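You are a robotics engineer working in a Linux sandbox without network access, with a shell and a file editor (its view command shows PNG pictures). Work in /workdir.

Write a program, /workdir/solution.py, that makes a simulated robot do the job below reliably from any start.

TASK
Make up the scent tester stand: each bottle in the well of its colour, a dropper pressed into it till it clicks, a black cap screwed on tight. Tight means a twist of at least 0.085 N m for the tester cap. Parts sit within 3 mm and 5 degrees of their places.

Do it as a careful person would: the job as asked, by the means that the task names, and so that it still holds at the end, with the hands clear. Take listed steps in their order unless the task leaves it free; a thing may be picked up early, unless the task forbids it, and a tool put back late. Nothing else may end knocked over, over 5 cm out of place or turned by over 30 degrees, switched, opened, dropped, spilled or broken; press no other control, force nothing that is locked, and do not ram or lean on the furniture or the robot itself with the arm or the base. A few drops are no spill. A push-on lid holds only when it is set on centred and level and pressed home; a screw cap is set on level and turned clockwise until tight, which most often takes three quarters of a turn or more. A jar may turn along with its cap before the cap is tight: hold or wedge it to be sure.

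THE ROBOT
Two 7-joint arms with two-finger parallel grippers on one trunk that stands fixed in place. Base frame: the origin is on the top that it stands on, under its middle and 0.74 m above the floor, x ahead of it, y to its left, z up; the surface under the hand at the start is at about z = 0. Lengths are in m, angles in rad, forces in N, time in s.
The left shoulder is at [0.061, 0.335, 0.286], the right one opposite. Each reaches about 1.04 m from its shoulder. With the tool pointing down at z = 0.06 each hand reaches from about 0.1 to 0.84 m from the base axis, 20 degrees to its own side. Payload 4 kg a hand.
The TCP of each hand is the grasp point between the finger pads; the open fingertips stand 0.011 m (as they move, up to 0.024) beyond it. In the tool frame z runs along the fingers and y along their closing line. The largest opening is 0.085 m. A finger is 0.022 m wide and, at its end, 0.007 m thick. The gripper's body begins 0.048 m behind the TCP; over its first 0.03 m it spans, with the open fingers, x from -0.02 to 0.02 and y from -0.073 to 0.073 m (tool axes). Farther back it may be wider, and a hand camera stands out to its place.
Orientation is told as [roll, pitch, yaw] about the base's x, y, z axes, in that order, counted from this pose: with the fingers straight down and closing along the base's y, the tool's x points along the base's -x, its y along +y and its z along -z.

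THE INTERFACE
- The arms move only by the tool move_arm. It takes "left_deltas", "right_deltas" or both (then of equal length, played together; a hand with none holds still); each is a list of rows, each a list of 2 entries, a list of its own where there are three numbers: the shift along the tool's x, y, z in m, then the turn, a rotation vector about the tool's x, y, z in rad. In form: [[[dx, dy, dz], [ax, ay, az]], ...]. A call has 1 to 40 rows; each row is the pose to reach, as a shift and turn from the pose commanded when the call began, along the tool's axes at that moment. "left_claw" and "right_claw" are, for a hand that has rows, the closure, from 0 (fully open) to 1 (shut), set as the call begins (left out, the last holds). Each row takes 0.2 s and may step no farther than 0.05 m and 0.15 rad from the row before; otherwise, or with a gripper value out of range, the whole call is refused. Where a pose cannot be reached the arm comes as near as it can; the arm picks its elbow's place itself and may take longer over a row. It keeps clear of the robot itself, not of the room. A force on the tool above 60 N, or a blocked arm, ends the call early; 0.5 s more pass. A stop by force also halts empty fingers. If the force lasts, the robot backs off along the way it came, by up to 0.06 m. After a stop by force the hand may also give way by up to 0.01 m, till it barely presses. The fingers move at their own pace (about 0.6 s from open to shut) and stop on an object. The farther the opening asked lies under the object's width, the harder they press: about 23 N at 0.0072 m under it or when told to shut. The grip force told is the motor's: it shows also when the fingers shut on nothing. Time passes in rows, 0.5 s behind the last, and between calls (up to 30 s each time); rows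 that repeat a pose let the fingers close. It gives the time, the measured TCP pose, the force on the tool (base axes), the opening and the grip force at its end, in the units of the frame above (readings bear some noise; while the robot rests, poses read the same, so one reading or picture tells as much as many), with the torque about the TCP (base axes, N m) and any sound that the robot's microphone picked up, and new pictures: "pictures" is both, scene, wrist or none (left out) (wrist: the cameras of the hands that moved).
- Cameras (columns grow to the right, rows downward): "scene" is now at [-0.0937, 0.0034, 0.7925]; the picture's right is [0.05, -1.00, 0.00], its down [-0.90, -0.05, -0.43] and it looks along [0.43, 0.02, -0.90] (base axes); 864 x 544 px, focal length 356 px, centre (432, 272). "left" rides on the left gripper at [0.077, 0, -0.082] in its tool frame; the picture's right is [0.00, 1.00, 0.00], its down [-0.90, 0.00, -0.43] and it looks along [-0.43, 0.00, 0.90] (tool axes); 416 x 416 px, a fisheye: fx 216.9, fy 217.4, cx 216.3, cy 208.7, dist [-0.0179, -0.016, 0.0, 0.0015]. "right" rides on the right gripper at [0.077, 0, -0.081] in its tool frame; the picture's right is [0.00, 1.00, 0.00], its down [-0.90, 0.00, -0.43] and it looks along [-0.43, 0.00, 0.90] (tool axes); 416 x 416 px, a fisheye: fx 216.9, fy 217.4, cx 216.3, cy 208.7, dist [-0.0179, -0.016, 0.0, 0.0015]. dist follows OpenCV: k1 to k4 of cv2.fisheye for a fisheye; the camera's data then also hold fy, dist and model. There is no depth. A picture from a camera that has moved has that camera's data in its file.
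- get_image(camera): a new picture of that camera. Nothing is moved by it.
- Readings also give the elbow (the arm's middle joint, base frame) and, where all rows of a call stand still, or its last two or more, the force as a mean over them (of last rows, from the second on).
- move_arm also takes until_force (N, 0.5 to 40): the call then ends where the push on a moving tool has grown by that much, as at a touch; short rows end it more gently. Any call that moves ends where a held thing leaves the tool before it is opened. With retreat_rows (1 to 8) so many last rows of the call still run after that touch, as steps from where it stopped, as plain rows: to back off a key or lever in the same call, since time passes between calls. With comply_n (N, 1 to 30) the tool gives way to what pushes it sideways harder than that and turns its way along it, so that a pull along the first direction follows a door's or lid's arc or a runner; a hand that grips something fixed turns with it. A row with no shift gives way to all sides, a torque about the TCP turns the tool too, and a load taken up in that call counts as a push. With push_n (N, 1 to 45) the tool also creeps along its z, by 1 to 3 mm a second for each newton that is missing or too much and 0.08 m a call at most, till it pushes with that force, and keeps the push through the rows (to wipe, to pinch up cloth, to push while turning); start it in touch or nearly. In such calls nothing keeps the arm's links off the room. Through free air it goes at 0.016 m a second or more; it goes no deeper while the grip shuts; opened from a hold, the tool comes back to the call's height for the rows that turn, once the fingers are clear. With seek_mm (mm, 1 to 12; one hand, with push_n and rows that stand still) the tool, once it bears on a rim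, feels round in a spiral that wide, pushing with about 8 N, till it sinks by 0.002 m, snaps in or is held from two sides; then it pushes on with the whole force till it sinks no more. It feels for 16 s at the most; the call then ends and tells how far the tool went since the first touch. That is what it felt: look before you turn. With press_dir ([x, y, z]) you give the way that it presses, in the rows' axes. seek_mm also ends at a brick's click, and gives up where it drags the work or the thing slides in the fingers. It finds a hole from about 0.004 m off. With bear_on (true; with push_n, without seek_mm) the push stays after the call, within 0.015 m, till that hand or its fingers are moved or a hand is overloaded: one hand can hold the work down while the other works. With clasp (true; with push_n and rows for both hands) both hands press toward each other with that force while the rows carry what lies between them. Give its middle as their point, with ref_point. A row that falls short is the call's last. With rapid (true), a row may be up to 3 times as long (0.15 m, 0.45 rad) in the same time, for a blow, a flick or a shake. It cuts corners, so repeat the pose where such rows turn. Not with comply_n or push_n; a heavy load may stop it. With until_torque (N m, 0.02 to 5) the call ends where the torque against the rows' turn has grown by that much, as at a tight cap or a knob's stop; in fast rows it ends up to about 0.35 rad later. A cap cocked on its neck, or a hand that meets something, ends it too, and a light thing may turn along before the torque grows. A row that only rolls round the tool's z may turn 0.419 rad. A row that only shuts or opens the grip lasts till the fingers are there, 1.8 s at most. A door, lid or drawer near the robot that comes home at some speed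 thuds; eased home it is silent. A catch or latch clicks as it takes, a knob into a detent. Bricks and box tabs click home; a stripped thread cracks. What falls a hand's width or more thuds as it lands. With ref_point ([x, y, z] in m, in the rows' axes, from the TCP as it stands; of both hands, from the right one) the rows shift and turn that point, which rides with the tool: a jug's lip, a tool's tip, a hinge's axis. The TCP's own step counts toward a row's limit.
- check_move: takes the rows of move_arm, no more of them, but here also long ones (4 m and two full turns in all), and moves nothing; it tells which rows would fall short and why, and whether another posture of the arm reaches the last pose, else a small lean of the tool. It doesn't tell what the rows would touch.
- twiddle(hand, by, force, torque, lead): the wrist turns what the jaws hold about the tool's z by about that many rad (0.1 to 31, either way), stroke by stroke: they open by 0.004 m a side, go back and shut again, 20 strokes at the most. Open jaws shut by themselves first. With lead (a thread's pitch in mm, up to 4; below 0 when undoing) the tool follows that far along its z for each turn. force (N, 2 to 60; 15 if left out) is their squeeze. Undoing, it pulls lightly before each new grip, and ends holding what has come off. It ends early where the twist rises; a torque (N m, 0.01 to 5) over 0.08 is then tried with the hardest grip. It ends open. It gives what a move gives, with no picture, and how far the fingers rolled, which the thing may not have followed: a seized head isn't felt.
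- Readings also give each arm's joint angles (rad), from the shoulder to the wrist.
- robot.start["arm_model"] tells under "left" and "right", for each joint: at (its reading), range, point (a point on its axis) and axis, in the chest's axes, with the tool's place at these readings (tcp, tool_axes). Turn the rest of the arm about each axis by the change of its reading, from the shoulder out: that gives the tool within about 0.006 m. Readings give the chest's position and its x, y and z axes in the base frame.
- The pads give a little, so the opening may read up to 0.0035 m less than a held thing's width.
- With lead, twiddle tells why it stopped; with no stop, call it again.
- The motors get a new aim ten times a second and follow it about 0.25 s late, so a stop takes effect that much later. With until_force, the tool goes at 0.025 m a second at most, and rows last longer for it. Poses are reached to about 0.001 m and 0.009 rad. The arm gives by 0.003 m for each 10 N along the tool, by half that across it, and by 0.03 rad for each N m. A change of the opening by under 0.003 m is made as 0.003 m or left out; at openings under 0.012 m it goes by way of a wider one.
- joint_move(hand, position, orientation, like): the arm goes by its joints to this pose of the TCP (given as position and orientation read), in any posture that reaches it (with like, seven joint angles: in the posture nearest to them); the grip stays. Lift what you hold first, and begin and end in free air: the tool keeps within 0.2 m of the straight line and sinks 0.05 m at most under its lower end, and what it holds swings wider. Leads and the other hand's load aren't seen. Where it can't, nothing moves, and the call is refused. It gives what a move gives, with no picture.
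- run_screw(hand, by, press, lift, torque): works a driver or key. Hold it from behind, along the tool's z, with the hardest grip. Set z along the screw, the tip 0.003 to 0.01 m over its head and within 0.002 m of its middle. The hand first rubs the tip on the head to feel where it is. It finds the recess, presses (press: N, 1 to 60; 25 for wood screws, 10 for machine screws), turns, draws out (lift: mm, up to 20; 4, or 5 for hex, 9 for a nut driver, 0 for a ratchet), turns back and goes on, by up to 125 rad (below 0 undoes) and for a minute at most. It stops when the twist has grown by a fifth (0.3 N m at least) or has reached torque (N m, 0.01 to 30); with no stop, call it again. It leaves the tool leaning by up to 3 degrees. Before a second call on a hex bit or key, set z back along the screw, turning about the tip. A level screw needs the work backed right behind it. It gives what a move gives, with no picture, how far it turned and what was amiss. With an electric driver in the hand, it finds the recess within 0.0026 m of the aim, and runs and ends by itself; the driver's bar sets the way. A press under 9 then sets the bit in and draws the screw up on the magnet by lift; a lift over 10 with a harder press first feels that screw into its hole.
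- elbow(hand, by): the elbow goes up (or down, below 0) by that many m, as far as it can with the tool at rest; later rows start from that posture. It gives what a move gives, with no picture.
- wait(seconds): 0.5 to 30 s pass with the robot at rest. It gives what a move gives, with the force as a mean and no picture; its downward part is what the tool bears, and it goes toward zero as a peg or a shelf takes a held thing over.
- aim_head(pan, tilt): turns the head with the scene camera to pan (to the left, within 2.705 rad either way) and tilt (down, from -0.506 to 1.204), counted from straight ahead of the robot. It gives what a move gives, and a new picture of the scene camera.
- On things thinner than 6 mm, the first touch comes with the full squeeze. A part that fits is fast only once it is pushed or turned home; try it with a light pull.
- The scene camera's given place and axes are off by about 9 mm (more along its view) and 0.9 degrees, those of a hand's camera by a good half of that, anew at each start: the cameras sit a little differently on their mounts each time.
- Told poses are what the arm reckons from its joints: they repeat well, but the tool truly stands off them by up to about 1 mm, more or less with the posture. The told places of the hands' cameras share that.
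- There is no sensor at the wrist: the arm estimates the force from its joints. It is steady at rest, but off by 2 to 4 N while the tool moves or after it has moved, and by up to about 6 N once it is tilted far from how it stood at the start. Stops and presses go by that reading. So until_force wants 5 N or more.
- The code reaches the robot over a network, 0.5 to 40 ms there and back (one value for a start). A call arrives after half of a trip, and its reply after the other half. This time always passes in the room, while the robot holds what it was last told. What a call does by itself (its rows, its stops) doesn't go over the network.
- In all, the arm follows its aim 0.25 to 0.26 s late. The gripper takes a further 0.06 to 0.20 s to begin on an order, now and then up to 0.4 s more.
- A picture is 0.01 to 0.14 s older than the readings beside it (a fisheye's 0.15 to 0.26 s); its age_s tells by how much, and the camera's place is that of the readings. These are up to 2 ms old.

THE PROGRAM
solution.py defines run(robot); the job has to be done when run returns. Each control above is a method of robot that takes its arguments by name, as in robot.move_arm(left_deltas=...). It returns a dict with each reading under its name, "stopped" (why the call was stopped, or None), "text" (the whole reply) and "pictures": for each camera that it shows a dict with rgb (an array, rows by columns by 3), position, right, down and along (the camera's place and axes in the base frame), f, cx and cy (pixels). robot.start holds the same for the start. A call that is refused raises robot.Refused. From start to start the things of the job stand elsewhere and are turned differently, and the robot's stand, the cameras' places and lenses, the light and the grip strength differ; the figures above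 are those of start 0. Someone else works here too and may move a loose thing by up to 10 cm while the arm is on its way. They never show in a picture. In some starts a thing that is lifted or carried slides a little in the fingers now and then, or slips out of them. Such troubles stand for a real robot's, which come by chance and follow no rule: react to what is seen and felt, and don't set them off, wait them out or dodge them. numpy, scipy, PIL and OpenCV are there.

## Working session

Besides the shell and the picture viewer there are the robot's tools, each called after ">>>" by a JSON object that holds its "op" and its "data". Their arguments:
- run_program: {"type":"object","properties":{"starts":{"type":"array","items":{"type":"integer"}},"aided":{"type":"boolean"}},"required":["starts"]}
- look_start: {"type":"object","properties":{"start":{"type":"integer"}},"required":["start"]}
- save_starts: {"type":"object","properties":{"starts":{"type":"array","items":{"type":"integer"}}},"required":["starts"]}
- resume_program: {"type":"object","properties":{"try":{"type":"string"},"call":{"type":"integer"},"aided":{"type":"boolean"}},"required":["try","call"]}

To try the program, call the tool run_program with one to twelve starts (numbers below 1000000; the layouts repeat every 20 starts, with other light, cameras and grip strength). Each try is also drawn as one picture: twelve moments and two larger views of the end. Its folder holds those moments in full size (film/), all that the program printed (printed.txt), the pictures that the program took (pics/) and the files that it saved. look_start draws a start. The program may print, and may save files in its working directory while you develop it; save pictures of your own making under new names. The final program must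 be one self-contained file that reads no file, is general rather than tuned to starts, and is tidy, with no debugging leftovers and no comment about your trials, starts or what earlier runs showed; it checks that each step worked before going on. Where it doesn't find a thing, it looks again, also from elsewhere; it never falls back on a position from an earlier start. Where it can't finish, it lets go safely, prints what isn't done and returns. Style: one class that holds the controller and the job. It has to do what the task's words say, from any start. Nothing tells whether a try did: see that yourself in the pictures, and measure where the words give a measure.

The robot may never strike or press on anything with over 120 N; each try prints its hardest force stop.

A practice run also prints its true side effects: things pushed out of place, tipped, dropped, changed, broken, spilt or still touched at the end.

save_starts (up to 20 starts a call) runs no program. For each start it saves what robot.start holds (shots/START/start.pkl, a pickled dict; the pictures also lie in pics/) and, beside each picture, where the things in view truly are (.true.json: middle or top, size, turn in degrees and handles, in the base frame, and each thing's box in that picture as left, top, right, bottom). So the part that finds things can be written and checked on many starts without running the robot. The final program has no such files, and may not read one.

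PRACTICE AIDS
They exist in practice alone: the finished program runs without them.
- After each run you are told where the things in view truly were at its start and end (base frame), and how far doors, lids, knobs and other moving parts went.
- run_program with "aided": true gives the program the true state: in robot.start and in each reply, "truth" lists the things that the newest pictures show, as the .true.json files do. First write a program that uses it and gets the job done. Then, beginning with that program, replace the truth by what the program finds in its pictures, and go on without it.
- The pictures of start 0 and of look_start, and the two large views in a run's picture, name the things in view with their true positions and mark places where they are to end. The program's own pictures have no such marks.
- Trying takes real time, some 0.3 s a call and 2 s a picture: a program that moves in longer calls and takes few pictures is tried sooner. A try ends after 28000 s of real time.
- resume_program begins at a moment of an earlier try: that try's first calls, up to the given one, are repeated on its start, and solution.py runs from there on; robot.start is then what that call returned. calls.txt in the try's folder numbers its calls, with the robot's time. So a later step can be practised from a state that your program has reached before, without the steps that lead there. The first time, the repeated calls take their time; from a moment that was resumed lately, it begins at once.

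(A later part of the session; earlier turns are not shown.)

View /tmp/m0.png

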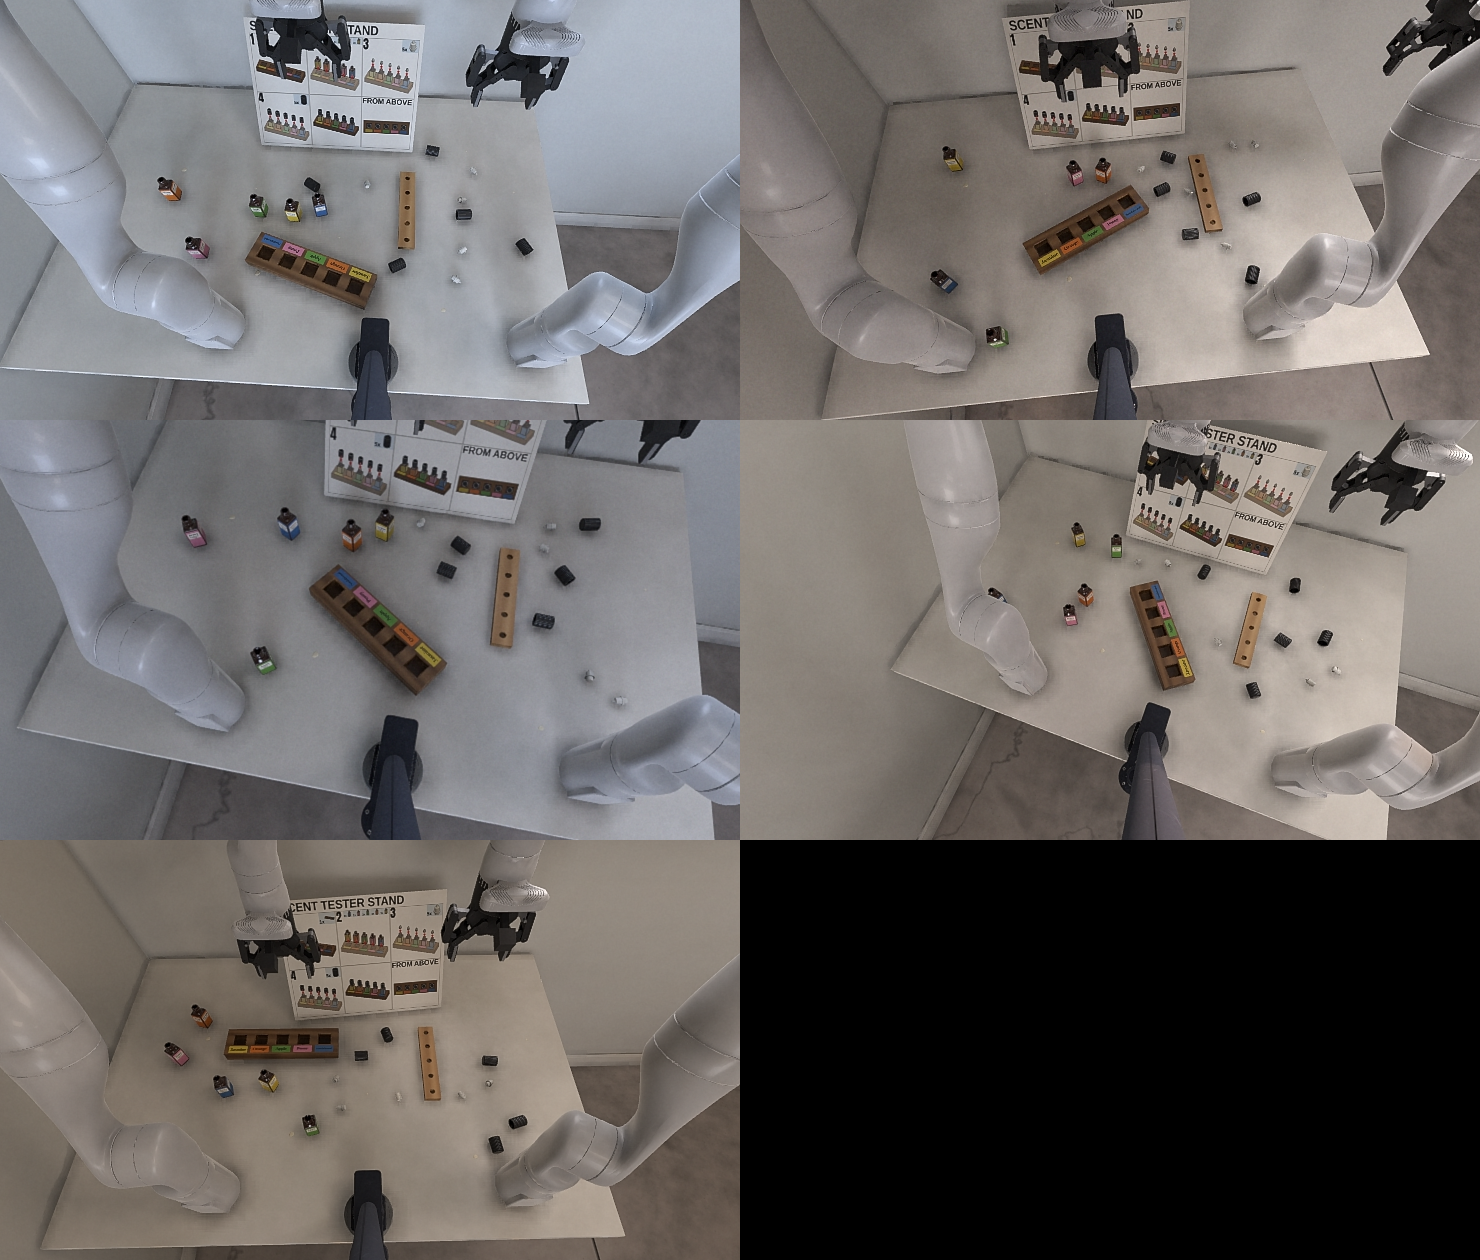

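View /tmp/m1.png

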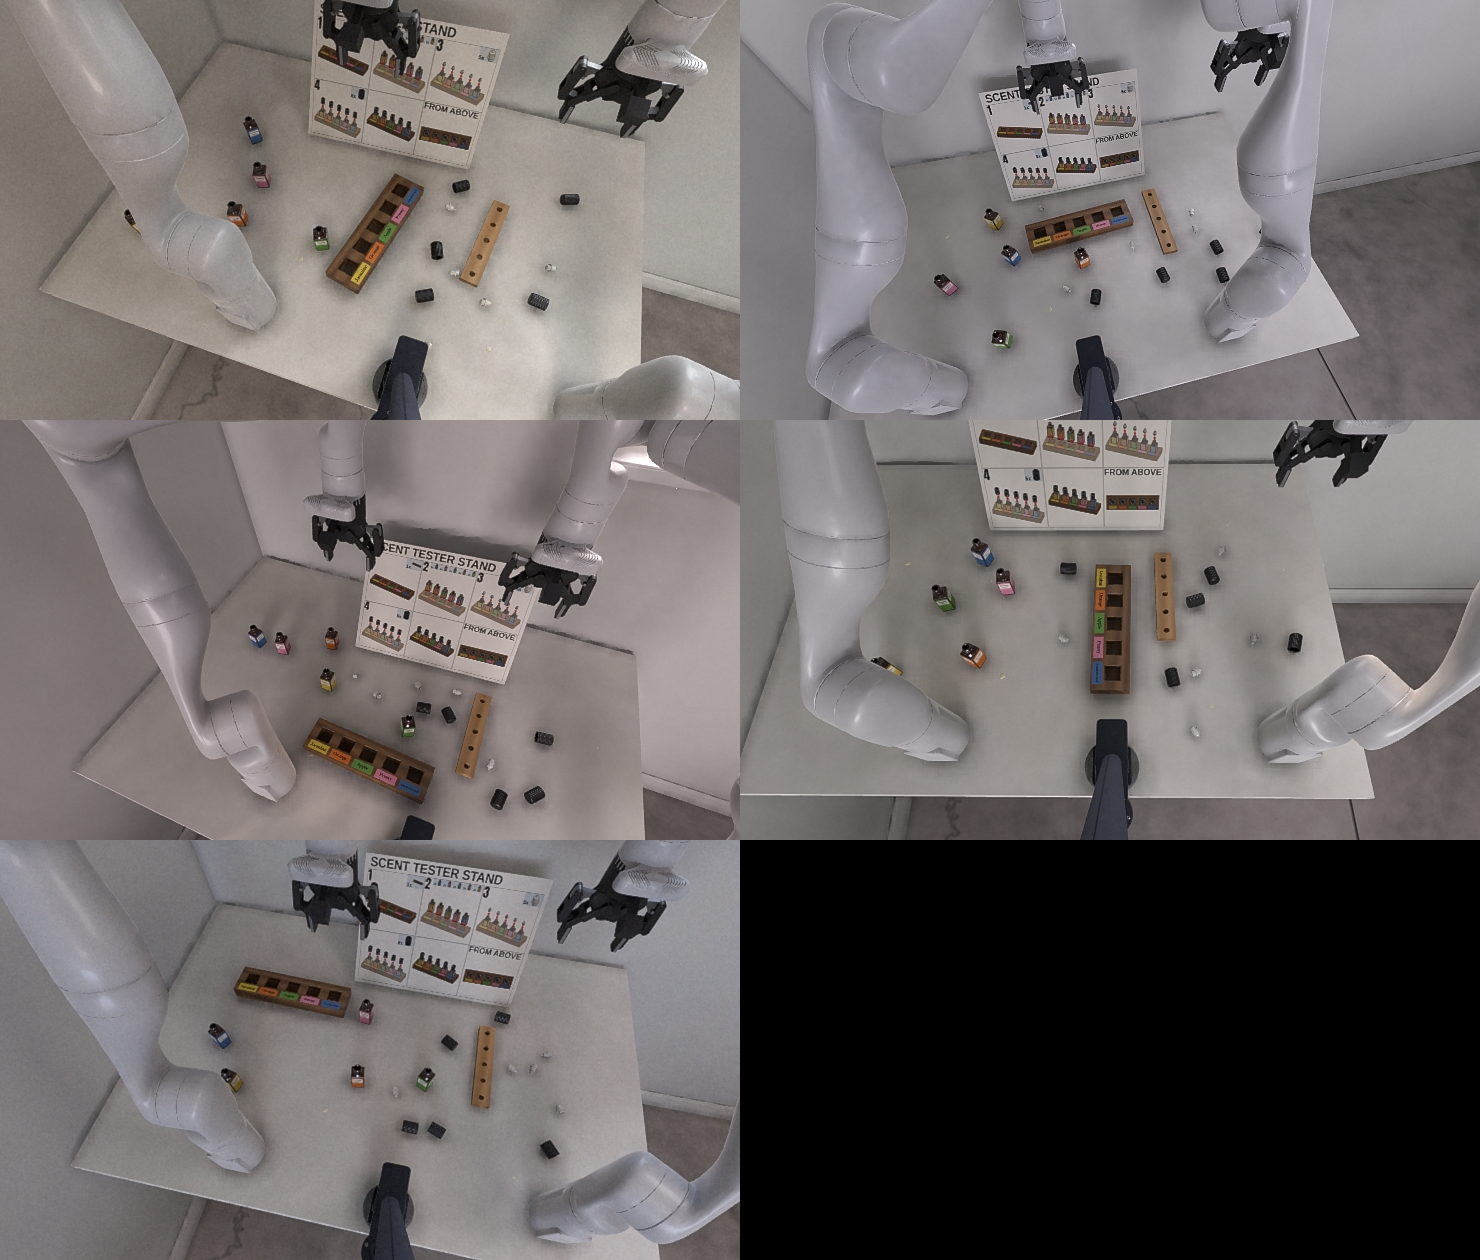

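View /tmp/m2.png

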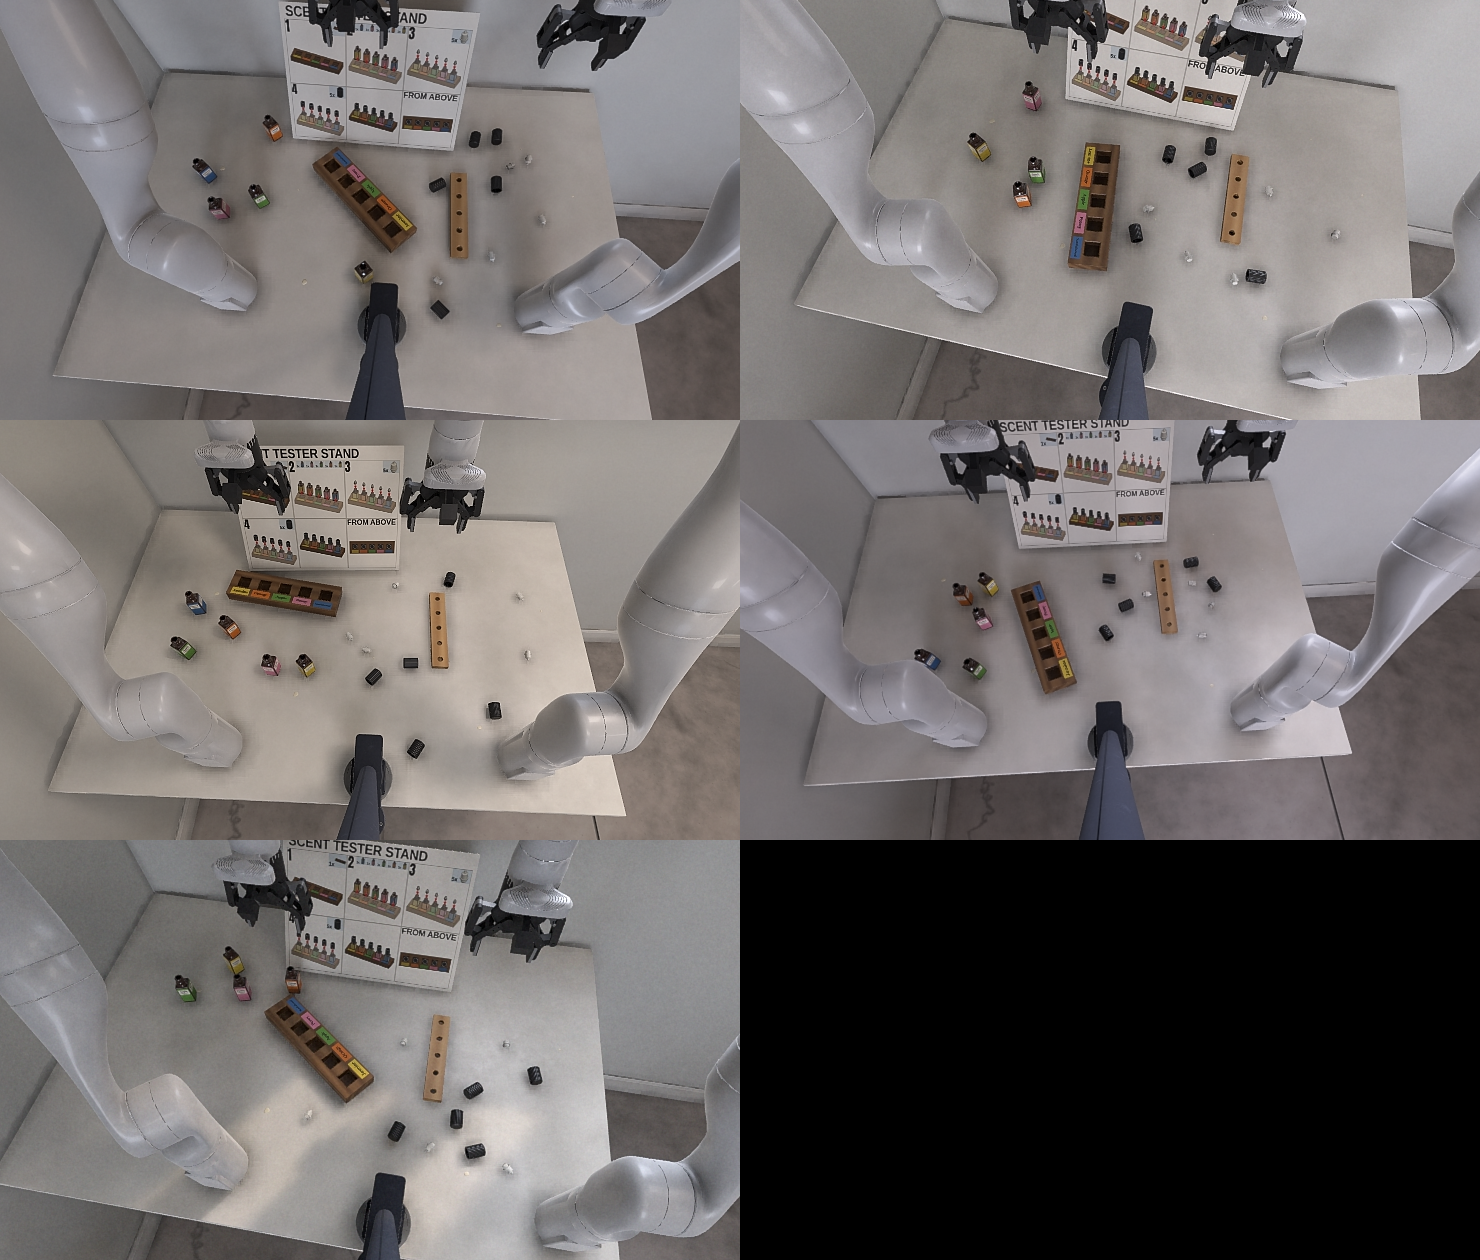

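View /tmp/m3.png

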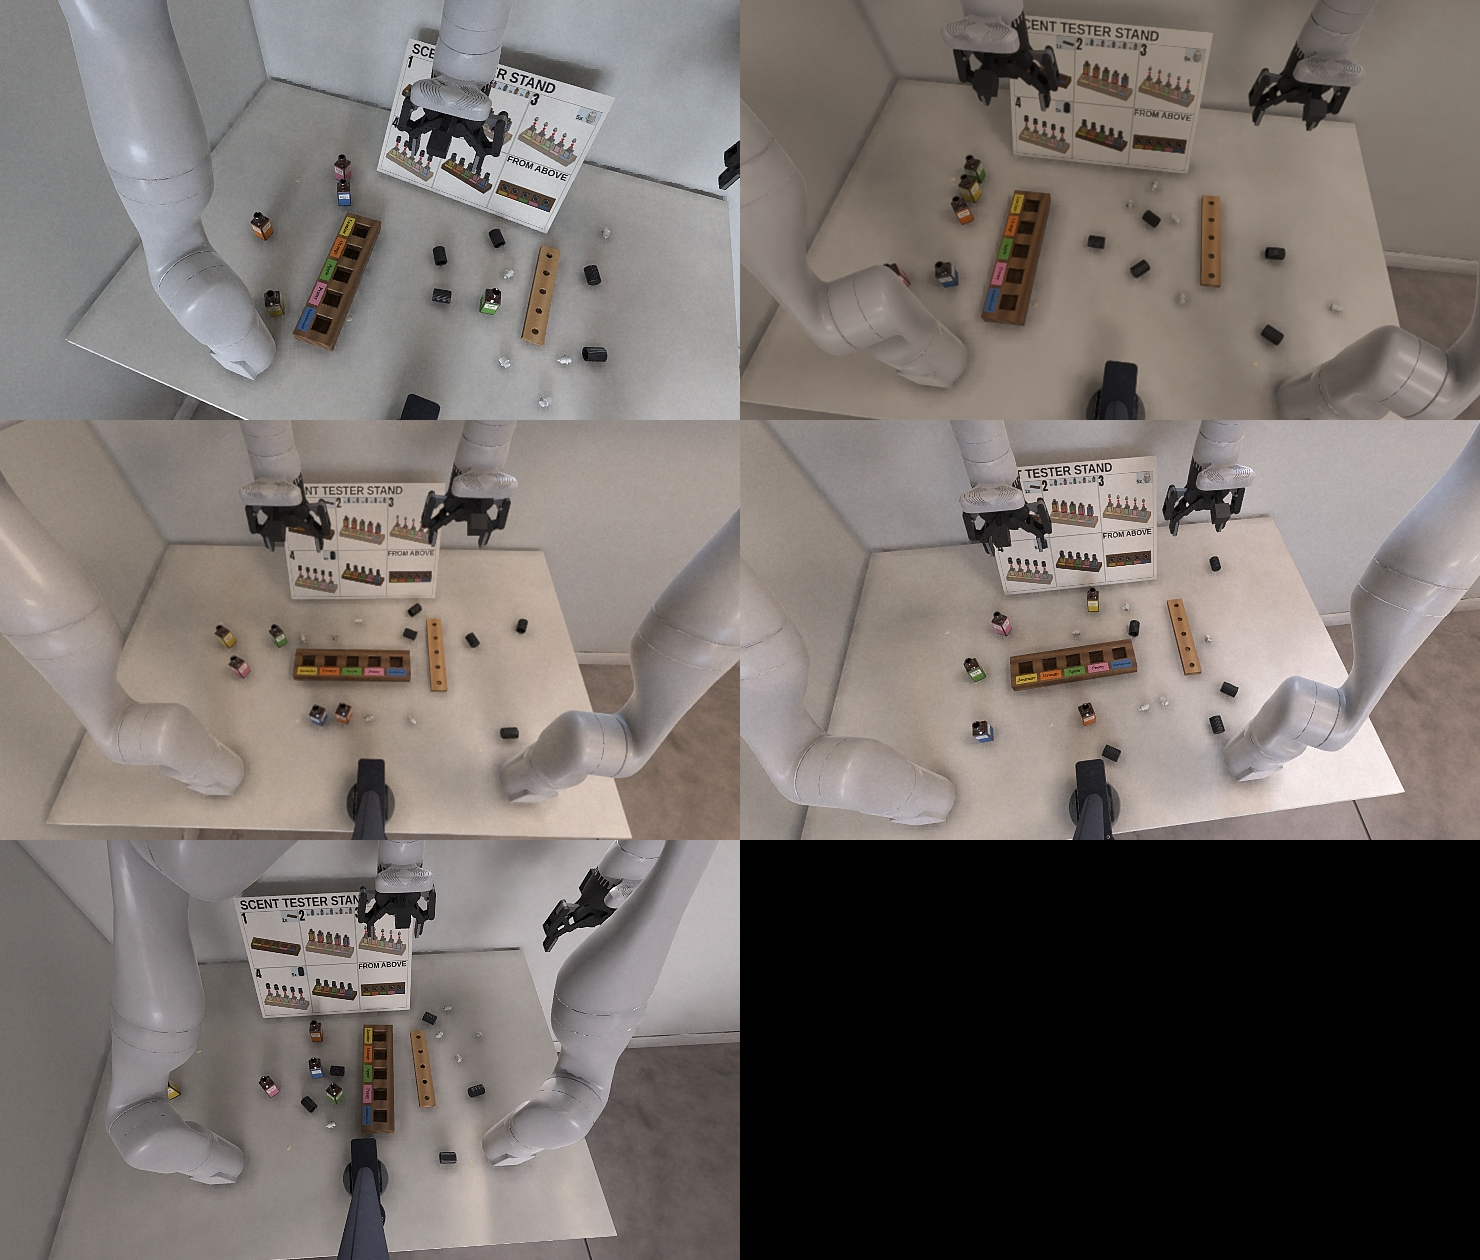

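```bash
mkdir -p /workdir/dev; cd /workdir; cat > dev/base.py <<'EOF'
import numpy as np, cv2, pickle, time
from scipy.spatial.transform import Rotation as Rot
R0=np.diag([-1.,1.,-1.])
def rv(v): return Rot.from_rotvec(np.asarray(v,float)).as_matrix()
def Rz(a): return rv([0,0,a])
def Rtool(yaw,tilt=0.): return Rz(yaw)@R0@rv([0,tilt,0])
class B:
    def __init__(s,robot):
        s.r=robot; s.o=robot.start; s.cmd={}
        for h in ('left','right'): s.cmd[h]=s.pose(h)
        s.log=[]
    def pose(s,h):
        return np.array(s.o[h+'_position'],float), Rot.from_euler('xyz',s.o[h+'_orientation']).as_matrix()@R0
    def call(s,name,**k):
        o=getattr(s.r,name)(**k)
        if 'left_position' in o: s.o=o
        return o
    def rows(s,h,poses):
        p0,Ra=s.cmd[h]
        return [[(Ra.T@(p-p0)).tolist(),Rot.from_matrix(Ra.T@R).as_rotvec().tolist()] for p,R in poses]
    def line(s,a,b,step=0.045,astep=0.14):
        w=Rot.from_matrix(a[1].T@b[1]).as_rotvec()
        n=max(1,int(np.ceil(max(np.linalg.norm(b[0]-a[0])/step,np.linalg.norm(w)/astep))))
        return [(a[0]+(b[0]-a[0])*i/n,a[1]@rv(w*i/n)) for i in range(1,n+1)]
    def go(s,h,p,R=None,claw=None,step=0.045,hold=1,verbose=False,**k):
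        if R is None: R=s.cmd[h][1]
        ps=s.line(s.cmd[h],(np.array(p,float),R),step); ps+= [ps[-1]]*hold
        while ps:
            c,ps=ps[:40],ps[40:]
            kk={h+'_deltas':s.rows(h,c)}; kk.update(k)
            if claw is not None: kk[h+'_claw']=claw
            o=s.call('move_arm',**kk)
            s.cmd[h]=c[-1]
            if verbose: print(o['text'])
            if o['stopped']:
                print('STOP',o['stopped']); s.cmd[h]=s.pose(h); break
        pm,Rm=s.pose(h)
        print(h,'t',o['t'],'p',pm,'err mm',np.round((pm-p)*1e3,1),'rot',np.round(Rot.from_matrix(Rm@R.T).as_rotvec(),3),'F',o[h+'_contact_force'],'w',o[h+'_grip_width'],o[h+'_grip_force'],'q',np.round(o[h+'_joint angles'],2))
        return o
    def pic(s,cam):
        o=s.r.get_image(camera=cam)
        s.log.append(dict(cam=cam,pic=o['pictures'][cam],truth=o.get('truth'),o={k:v for k,v in s.o.items() if k not in('pictures',)}))
        return o
    def save(s): pickle.dump(s.log,open('log.pkl','wb'))
EOF
cat > dev/e1.py <<'EOF'
def run(robot):
    b=B(robot)
    print(robot.start['truth'])
    print([x for x in dir(robot) if not x.startswith('_')])
    b.go('left',[0.36,0.25,0.25],Rtool(0),verbose=True)
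    o=b.pic('left'); print(o.keys(), o['text'])
    b.go('left',[0.36,0.30,0.12],Rtool(0)); b.pic('left')
    b.go('left',[0.36,0.30,0.12],Rtool(np.pi/2)); b.pic('left')
    b.go('left',[0.38,0.34,0.12],Rtool(0,0.5)); b.pic('left')
    b.go('left',[0.38,0.34,0.12],Rtool(0,-0.5)); b.pic('left')
    b.go('left',[0.22,0.16,0.15],Rtool(0)); b.pic('left')
    b.go('left',[0.22,0.16,0.08],Rtool(-0.31)); b.pic('left')
    b.go('left',[0.35,0.16,0.25],Rtool(0))
    b.go('left',[0.50,0.10,0.22],Rtool(0,-0.5)); b.pic('left')
    b.go('left',[0.35,0.45,0.3],Rtool(0))
    b.pic('scene')
    b.go('right',[0.415,-0.206,0.10],Rtool(0)); b.pic('right')
    b.go('right',[0.44,-0.206,0.045],Rtool(0)); b.pic('right')
    b.go('right',[0.449,0.041,0.10],Rtool(0))
    b.go('right',[0.449,0.041,0.03],Rtool(0)); b.pic('right')
    b.go('right',[0.449,0.041,0.03],Rtool(np.pi/2)); b.pic('right')
    b.go('right',[0.449,0.041,0.08],Rtool(0))
    b.go('right',[0.37,-0.08,0.08],Rtool(0)); b.pic('right')
    b.go('right',[0.369,-0.206,0.08],Rtool(np.pi/2))
    b.go('right',[0.369,-0.206,0.04],Rtool(np.pi/2)); b.pic('right')
    b.go('right',[0.369,-0.206,0.04],Rtool(-np.pi/2+0.01)); b.pic('right')
    b.save()
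EOF
cat dev/base.py dev/e1.py > solution.py
```

```text
(no output)
```

>>> {"op": "run_program", "data": {"starts": [0], "aided": true}}

```text
start 0: the program ran to its end; ended at 46 s after 36 calls; force stops 0; side effects: none; picture: runs/003_start0/film.png
truly, at the start (base frame, m): tester stand middle [0.199, 0.154, 0.015], turned 72.0 degrees; jasmine tester middle [0.344, 0.215, 0.037], turned 87.0 degrees; orange tester middle [0.385, 0.534, 0.037], turned -83.0 degrees; apple tester middle [0.351, 0.302, 0.037], turned 179.0 degrees; peony tester middle [0.231, 0.422, 0.037], turned 94.0 degrees; sandalwood tester middle [0.363, 0.152, 0.037], turned 107.0 degrees; dropper insert middle [0.197, -0.182, 0.007], turned -173.0 degrees; tester cap middle [0.369, -0.206, 0.013], turned 95.0 degrees; dropper insert middle [0.449, 0.041, 0.008], turned 9.0 degrees; tester cap middle [0.222, -0.044, 0.013], turned 119.0 degrees; dropper insert middle [0.415, -0.206, 0.008], turned -78.0 degrees; tester cap middle [0.434, 0.182, 0.013], turned 57.0 degrees; dropper insert middle [0.507, -0.242, 0.007], turned -85.0 degrees; tester cap middle [0.288, -0.346, 0.013], turned -150.0 degrees; dropper insert middle [0.271, -0.197, 0.008], turned 128.0 degrees; tester cap middle [0.565, -0.131, 0.013], turned 80.0 degrees
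truly, at the end (base frame, m): tester stand middle [0.199, 0.154, 0.015], turned 72.0 degrees; jasmine tester middle [0.344, 0.215, 0.037], turned 87.0 degrees; orange tester middle [0.385, 0.534, 0.037], turned -83.0 degrees; apple tester middle [0.351, 0.302, 0.037], turned 179.0 degrees; peony tester middle [0.231, 0.422, 0.037], turned 94.0 degrees; sandalwood tester middle [0.363, 0.152, 0.037], turned 107.0 degrees; dropper insert middle [0.197, -0.182, 0.007], turned -173.0 degrees; tester cap middle [0.369, -0.206, 0.013], turned 95.0 degrees; dropper insert middle [0.449, 0.041, 0.008], turned 9.0 degrees; tester cap middle [0.222, -0.044, 0.013], turned 119.0 degrees; dropper insert middle [0.415, -0.206, 0.008], turned -78.0 degrees; tester cap middle [0.434, 0.182, 0.013], turned 57.0 degrees; dropper insert middle [0.507, -0.242, 0.007], turned -85.0 degrees; tester cap middle [0.288, -0.346, 0.013], turned -150.0 degrees; dropper insert middle [0.271, -0.197, 0.008], turned 128.0 degrees; tester cap middle [0.565, -0.131, 0.013], turned 80.0 degrees
.1708] err mm [ 5.   0.4 20.8] rot [ 0.002  0.122 -0.   ] F [-0.7, -0.4, -0.1] w 0.0851 0.0 q [-0.01  0.18 -0.79  2.24  0.06  0.86  2.32]
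left t 15.3 p [0.2168 0.1601 0.1011] err mm [-3.2  0.1 21.1] rot [-0.004  0.131  0.001] F [-1.4, -1.1, 0.0] w 0.0851 0.1 q [ 0.09  0.4  -0.78  2.37  0.32  0.59  2.34]
left t 17.1 p [0.3671 0.1606 0.2528] err mm [17.1  0.6  2.8] rot [ 0.     0.124 -0.003] F [0.9, 1.3, -1.8] w 0.0851 0.0 q [-0.14  0.34 -0.78  1.75  0.17  1.25  2.45]
left t 18.8 p [0.5121 0.0997 0.2039] err mm [ 12.1  -0.3 -16.1] rot [-0.     0.13   0.003] F [-0.4, -2.1, 0.5] w 0.0851 0.1 q [ 0.18  0.44 -0.57  1.8   0.69  0.77  2.01]
left t 21.6 p [0.3737 0.45   0.3031] err mm [23.7  0.   3.1] rot [-0.005  0.124  0.002] F [-0.1, -2.1, -0.2] w 0.0851 0.0 q [-1.22  0.4  -1.23  1.66  0.37  1.48  3.06]
right t 23.6 p [ 0.4141 -0.206   0.1003] err mm [-0.9  0.   0.3] rot [0.    0.    0.002] F [-0.6, -2.0, -0.4] w 0.0851 0.0 q [-0.3   0.67 -0.93  2.02  0.74  0.83  2.09]
right t 24.7 p [ 0.4399 -0.2058  0.0451] err mm [-0.1  0.2  0.1] rot [0.    0.    0.002] F [-1.0, 0.2, -0.1] w 0.0851 0.0 q [-0.22  0.8  -0.8   1.98  0.86  0.74  2.03]
right t 26.7 p [0.4486 0.0409 0.0998] err mm [-0.4 -0.1 -0.2] rot [-0.002 -0.     0.002] F [-1.3, 0.0, -1.3] w 0.0851 0.0 q [ 0.33  0.91 -0.83  1.44  0.71  1.1   1.86]
right t 27.8 p [0.4492 0.0405 0.0296] err mm [ 0.2 -0.5 -0.4] rot [0.    0.    0.002] F [-2.3, -0.9, -0.1] w 0.0851 0.2 q [ 0.35  1.01 -0.76  1.49  0.78  0.96  1.81]
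right t 31.4 p [0.4495 0.0406 0.0304] err mm [ 0.5 -0.4  0.4] rot [ 0.001 -0.002  0.   ] F [-0.9, 0.4, -1.8] w 0.0851 0.1 q [ 0.17  1.49 -1.59  1.48  1.5   1.6   3.06]
right t 34.5 p [0.4492 0.0411 0.0803] err mm [0.2 0.1 0.3] rot [ 0.    -0.003  0.002] F [-2.1, -0.8, -1.1] w 0.0851 0.1 q [ 0.17  1.36 -1.56  1.45  1.36  1.58  1.52]
right t 36.1 p [ 0.3701 -0.0802  0.0806] err mm [ 0.1 -0.2  0.6] rot [ 0.002 -0.005  0.002] F [-0.7, 0.0, -1.7] w 0.0851 0.0 q [-0.09  1.32 -1.63  1.96  1.32  1.53  1.28]
right t 39.3 p [ 0.369  -0.2057  0.0797] err mm [ 0.   0.3 -0.3] rot [ 0.004  0.002 -0.004] F [-1.1, 0.6, -0.2] w 0.0851 0.0 q [-0.4   1.49 -1.85  2.17  1.34  1.75  2.91]
right t 40.2 p [ 0.3684 -0.206   0.0399] err mm [-0.6  0.  -0.1] rot [ 0.002  0.002 -0.004] F [-1.4, -1.1, -0.3] w 0.0851 0.0 q [-0.4   1.57 -1.77  2.2   1.45  1.73  2.9 ]
right t 45.6 p [ 0.3689 -0.206   0.0395] err mm [-0.1  0.  -0.5] rot [ 0.    -0.002  0.001] F [-2.1, -0.2, -1.3] w 0.0851 0.0 q [-0.44  1.35 -1.57  2.2   1.4   1.45 -0.17]
```

```bash
cd /workdir; ls runs/003_start0 runs/003_start0/pics | head -60; cut -c1-600 runs/003_start0/printed.txt | head -50; cut -c1-200 runs/003_start0/calls.txt | head -8
```

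```text
runs/003_start0:
calls.txt
film
film.png
log.pkl
pics
printed.txt
solution.py

runs/003_start0/pics:
000_left.json
000_left.png
000_right.json
000_right.png
000_scene.json
000_scene.png
002_left.json
002_left.png
004_left.json
004_left.png
007_left.json
007_left.png
009_left.json
009_left.png
012_left.json
012_left.png
014_left.json
014_left.png
016_left.json
016_left.png
020_left.json
020_left.png
022_scene.json
022_scene.png
024_right.json
024_right.png
026_right.json
026_right.png
030_right.json
030_right.png
032_right.json
032_right.png
036_right.json
036_right.png
040_right.json
040_right.png
043_right.json
043_right.png
[{'name': 'tester stand', 'centre': [0.199, 0.154, 0.015], 'size': [0.296, 0.08, 0.03], 'yaw': 72.0, 'tilt': 0, 'foot_top_z': [0.0, 0.03]}, {'name': 'jasmine tester', 'centre': [0.344, 0.215, 0.037], 'size': [0.03, 0.03, 0.074], 'yaw': 87.0, 'tilt': 0, 'foot_top_z': [0.0, 0.074]}, {'name': 'orange tester', 'centre': [0.385, 0.534, 0.037], 'size': [0.03, 0.03, 0.074], 'yaw': -83.0, 'tilt': 0, 'foot_top_z': [0.0, 0.074]}, {'name': 'apple tester', 'centre': [0.351, 0.302, 0.037], 'size': [0.03, 0.03, 0.074], 'yaw': 179.0, 'tilt': 0, 'foot_top_z': [0.0, 0.074]}, {'name': 'peony tester', 'centre': 
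['Refused', 'start']
t: 1.6
left_position: [0.3602, 0.2503, 0.2498]
left_orientation: [-0.002, -0.002, 0.002]
left_contact_force: [1.4, -0.7, 1.0]
left_torque: [0.07, 0.11, -0.07]
left_grip_width: 0.0851
left_grip_force: 0.1
left_joint angles: [-0.089, 0.093, -0.372, 1.969, 0.037, 1.087, 2.841]
left_elbow: [0.096, 0.3391, 0.7049]
right_position: [0.4136, -0.2006, 0.3326]
right_orientation: [0.0, 0.0, 0.002]
right_contact_force: [-0.2, 0.0, 0.0]
right_torque: [0.0, -0.04, 0.0]
right_grip_width: 0.0851
right_grip_force: 0.0
right_joint angles: [-0.532, 0.387, -1.25, 1.573, 0.37, 1.45, 2.403]
right_elbow: [0.1869, -0.416, 0.6782]
left joints allow a turn about the tool's z of: [0.175, -5.934]
chest position: [-0.0001, -0.0, 0.2859]
chest axes: [[1.0, 0.0001, 0.0], [-0.0001, 1.0, 0.0], [0.0, 0.0, 1.0]]
head pan, tilt: [0.052, 1.131]
left t 1.6 p [0.3602 0.2503 0.2498] err mm [ 0.2  0.3 -0.2] rot [-0.002 -0.002  0.002] F [1.4, -0.7, 1.0] w 0.0851 0.1 q [-0.09  0.09 -0.37  1.97  0.04  1.09  2.84]
dict_keys(['stopped', 'text', 'taken', 'truth', 'pictures']) taken
left t 3.1 p [0.3601 0.3001 0.1204] err mm [0.1 0.1 0.4] rot [0.    0.    0.002] F [0.5, -1.0, 1.0] w 0.0851 0.2 q [-0.15  0.32 -0.3   2.23  0.16  0.61  2.87]
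left t 6.3 p [0.3603 0.2998 0.12  ] err mm [ 0.3 -0.2  0. ] rot [-0.001  0.004  0.001] F [0.5, -1.5, -0.2] w 0.0851 0.1 q [ 0.17  0.3   0.1   2.24 -0.05  0.61  1.53]
left t 9.5 p [0.3803 0.3399 0.1203] err mm [ 0.3 -0.1  0.3] rot [-0.002 -0.001 -0.002] F [-1.9, -2.7, -2.1] w 0.0851 0.1 q [-0.27  0.69 -0.38  1.73  0.2   1.27  2.94]
left t 11.9 p [0.3799 0.3398 0.1202] err mm [-0.1 -0.2  0.2] rot [-0.     0.123  0.002] F [0.2, -0.2, 0.0] w 0.0851 0.0 q [-0.18  0.21 -0.15  2.54  0.64  0.03  2.54]
left t 13.9 p [0.225  0.1604 0.1708] err mm [ 5.   0.4 20.8] rot [ 0.002  0.122 -0.   ] F [-0.7, -0.4, -0.1] w 0.0851 0.0 q [-0.01  0.18 -0.79  2.24  0.06  0.86  2.32]
left t 15.3 p [0.2168 0.1601 0.1011] err mm [-3.2  0.1 21.1] rot [-0.004  0.131  0.001] F [-1.4, -1.1, 0.0] w 0.0851 0.1 q [ 0.09  0.4  -0.78  2.37  0.32  0.59  2.34]
left t 17.1 p [0.3671 0.1606 0.2528] err mm [17.1  0.6  2.8] rot [ 0.     0.124 -0.003] F [0.9, 1.3, -1.8] w 0.0851 0.0 q [-0.14  0.34 -0.78  1.75  0.17  1.25  2.45]
left t 18.8 p [0.5121 0.0997 0.2039] err mm [ 12.1  -0.3 -16.1] rot [-0.     0.13   0.003] F [-0.4, -2.1, 0.5] w 0.0851 0.1 q [ 0.18  0.44 -0.57  1.8   0.69  0.77  2.01]
left t 21.6 p [0.3737 0.45   0.3031] err mm [23.7  0.   3.1] rot [-0.005  0.124  0.002] F [-0.1, -2.1, -0.2] w 0.0851 0.0 q [-1.22  0.4  -1.23  1.66  0.37  1.48  3.06]
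right t 23.6 p [ 0.4141 -0.206   0.1003] err mm [-0.9  0.   0.3] rot [0.    0.    0.002] F [-0.6, -2.0, -0.4] w 0.0851 0.0 q [-0.3   0.67 -0.93  2.02  0.74  0.83  2.09]
right t 24.7 p [ 0.4399 -0.2058  0.0451] err mm [-0.1  0.2  0.1] rot [0.    0.    0.002] F [-1.0, 0.2, -0.1] w 0.0851 0.0 q [-0.22  0.8  -0.8   1.98  0.86  0.74  2.03]
right t 26.7 p [0.4486 0.0409 0.0998] err mm [-0.4 -0.1 -0.2] rot [-0.002 -0.     0.002] F [-1.3, 0.0, -1.3] w 0.0851 0.0 q [ 0.33  0.91 -0.83  1.44  0.71  1.1   1.86]
right t 27.8 p [0.4492 0.0405 0.0296] err mm [ 0.2 -0.5 -0.4] rot [0.    0.    0.002] F [-2.3, -0.9, -0.1] w 0.0851 0.2 q [ 0.35  1.01 -0.76  1.49  0.78  0.96  1.81]
right t 31.4 p [0.4495 0.0406 0.0304] err mm [ 0.5 -0.4  0.4] rot [ 0.001 -0.002  0.   ] F [-0.9, 0.4, -1.8] w 0.0851 0.1 q [ 0.17  1.49 -1.59  1.48  1.5   1.6   3.06]
right t 34.5 p [0.4492 0.0411 0.0803] err mm [0.2 0.1 0.3] rot [ 0.    -0.003  0.002] F [-2.1, -0.8, -1.1] w 0.0851 0.1 q [ 0.17  1.36 -1.56  1.45  1.36  1.58  1.52]
right t 36.1 p [ 0.3701 -0.0802  0.0806] err mm [ 0.1 -0.2  0.6] rot [ 0.002 -0.005  0.002] F [-0.7, 0.0, -1.7] w 0.0851 0.0 q [-0.09  1.32 -1.63  1.96  1.32  1.53  1.28]
right t 39.3 p [ 0.369  -0.2057  0.0797] err mm [ 0.   0.3 -0.3] rot [ 0.004  0.002 -0.004] F [-1.1, 0.6, -0.2] w 0.0851 0.0 q [-0.4   1.49 -1.85  2.17  1.34  1.75  2.91]
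right t 40.2 p [ 0.3684 -0.206   0.0399] err mm [-0.6  0.  -0.1] rot [ 0.002  0.002 -0.004] F [-1.4, -1.1, -0.3] w 0.0851 0.0 q [-0.4   1.57 -1.77  2.2   1.45  1.73  2.9 ]
right t 45.6 p [ 0.3689 -0.206   0.0395] err mm [-0.1  0.  -0.5] rot [ 0.    -0.002  0.001] F [-2.1, -0.2, -1.3] w 0.0851 0.0 q [-0.44  1.35 -1.57  2.2   1.4   1.45 -0.17]
1 1.6 s move_arm
2 1.6 s get_image
3 3.1 s move_arm
4 3.2 s get_image
5 6.3 s move_arm
6 6.3 s get_image
7 9.5 s move_arm
8 9.5 s get_image
```

```bash
cd /workdir; cat > dev/mont.py <<'EOF'
import sys,cv2,numpy as np
# mont.py out cols scale files...
out,cols,sc=sys.argv[1],int(sys.argv[2]),float(sys.argv[3])
ims=[]
for f in sys.argv[4:]:
    box=None
    if '@' in f: f,b=f.split('@'); box=[int(x) for x in b.split(',')]
    im=cv2.imread(f)
    if box: im=im[box[1]:box[3],box[0]:box[2]]
    im=cv2.resize(im,None,fx=sc,fy=sc,interpolation=cv2.INTER_CUBIC if sc>1 else cv2.INTER_AREA)
    cv2.putText(im,f.split('/')[-1][:-4],(3,12),0,0.4,(0,0,255),1)
    ims.append(im)
H=max(i.shape[0] for i in ims);W=max(i.shape[1] for i in ims)
ims=[cv2.copyMakeBorder(i,0,H-i.shape[0],0,W-i.shape[1],0) for i in ims]
while len(ims)%cols: ims.append(ims[0]*0)
cv2.imwrite(out,np.vstack([np.hstack(ims[i:i+cols]) for i in range(0,len(ims),cols)]))
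EOF
P=runs/003_start0/pics; python3 dev/mont.py /tmp/a.png 3 1.25 $P/004_left.png $P/007_left.png $P/009_left.png $P/014_left.png $P/016_left.png $P/020_left.png;  python3 dev/mont.py /tmp/b.png 3 1.25 $P/024_right.png $P/026_right.png $P/030_right.png $P/032_right.png $P/036_right.png $P/043_right.png
```

```text
(no output)
```

View /tmp/a.png

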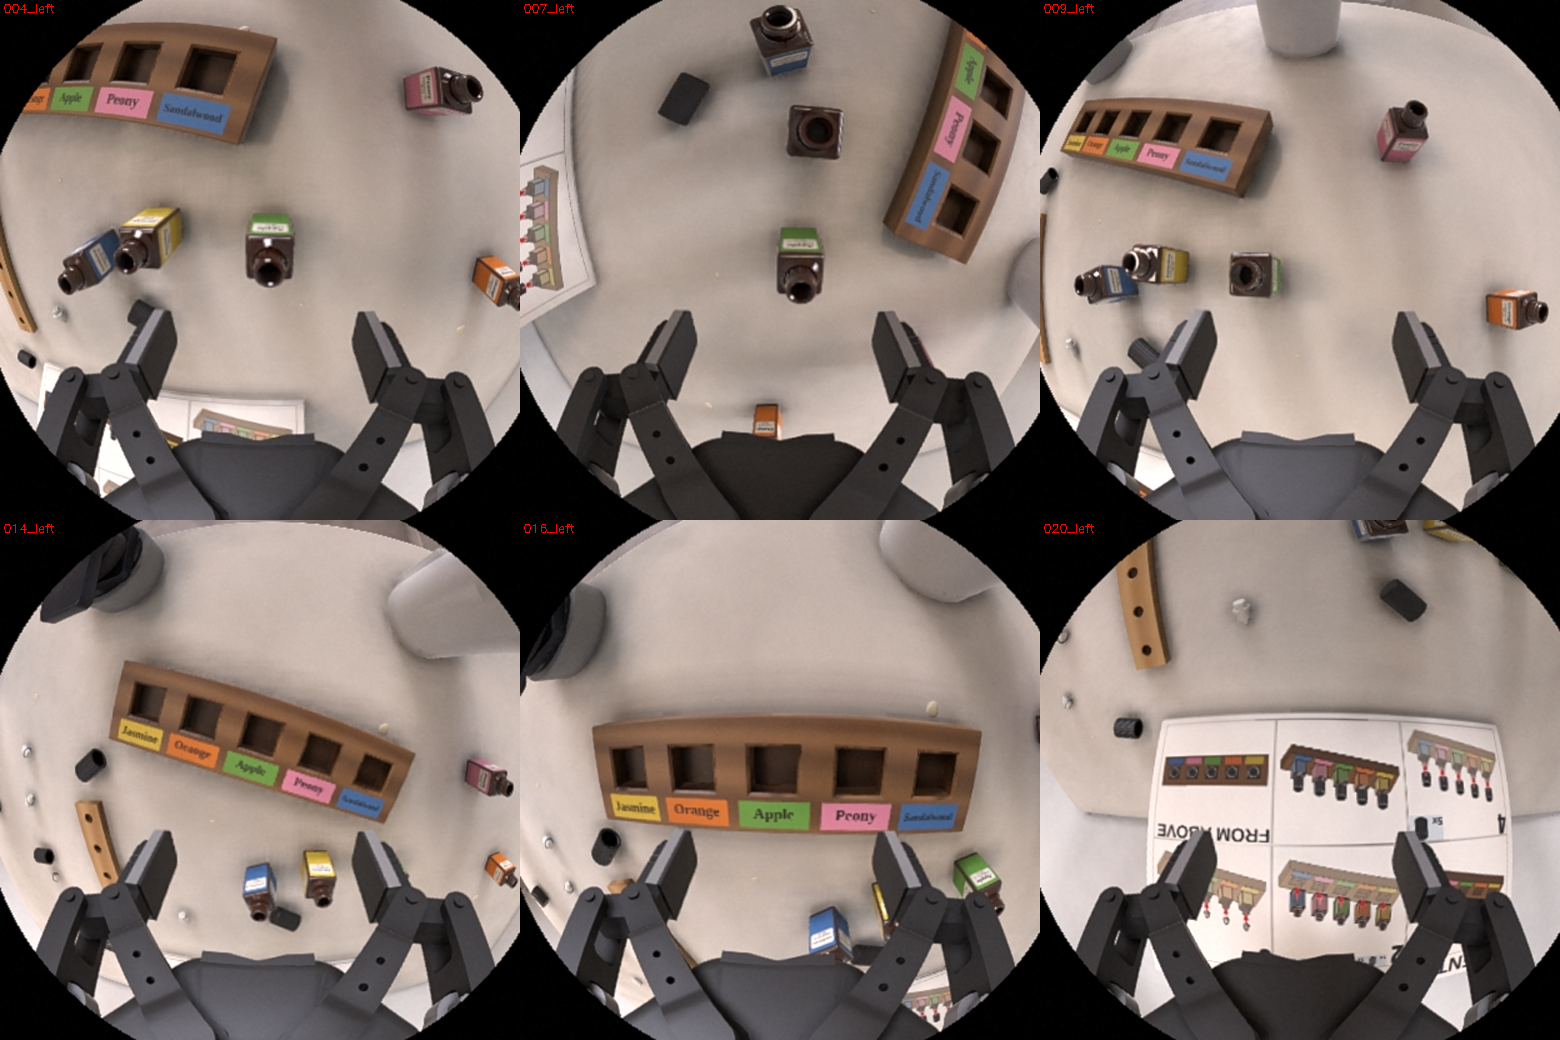

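View /tmp/b.png

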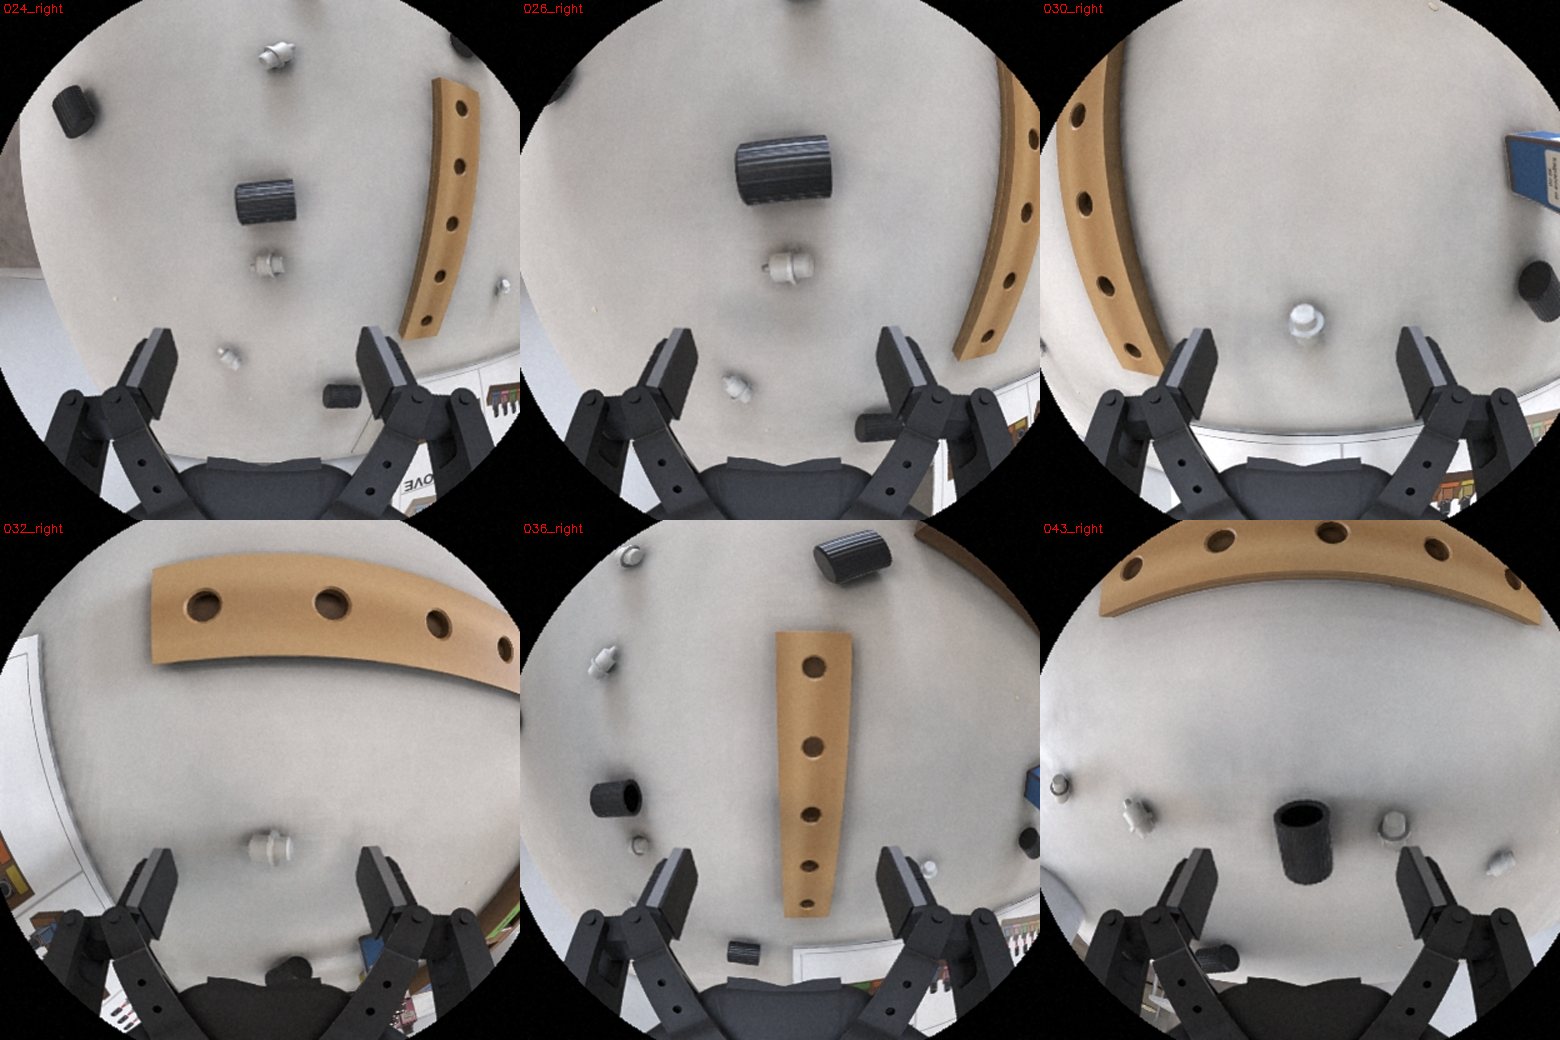

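```bash
cd /workdir; P=runs/003_start0/pics; python3 dev/mont.py /tmp/a.png 4 5 $P/026_right.png@180,180,250,250 $P/032_right.png@180,228,250,298 $P/030_right.png@178,222,248,292 $P/024_right.png@185,10,255,80 $P/043_right.png@175,220,245,290 $P/043_right.png@45,200,115,270 $P/007_left.png@200,70,270,140 $P/007_left.png@190,175,260,245
```

```text
(no output)
```

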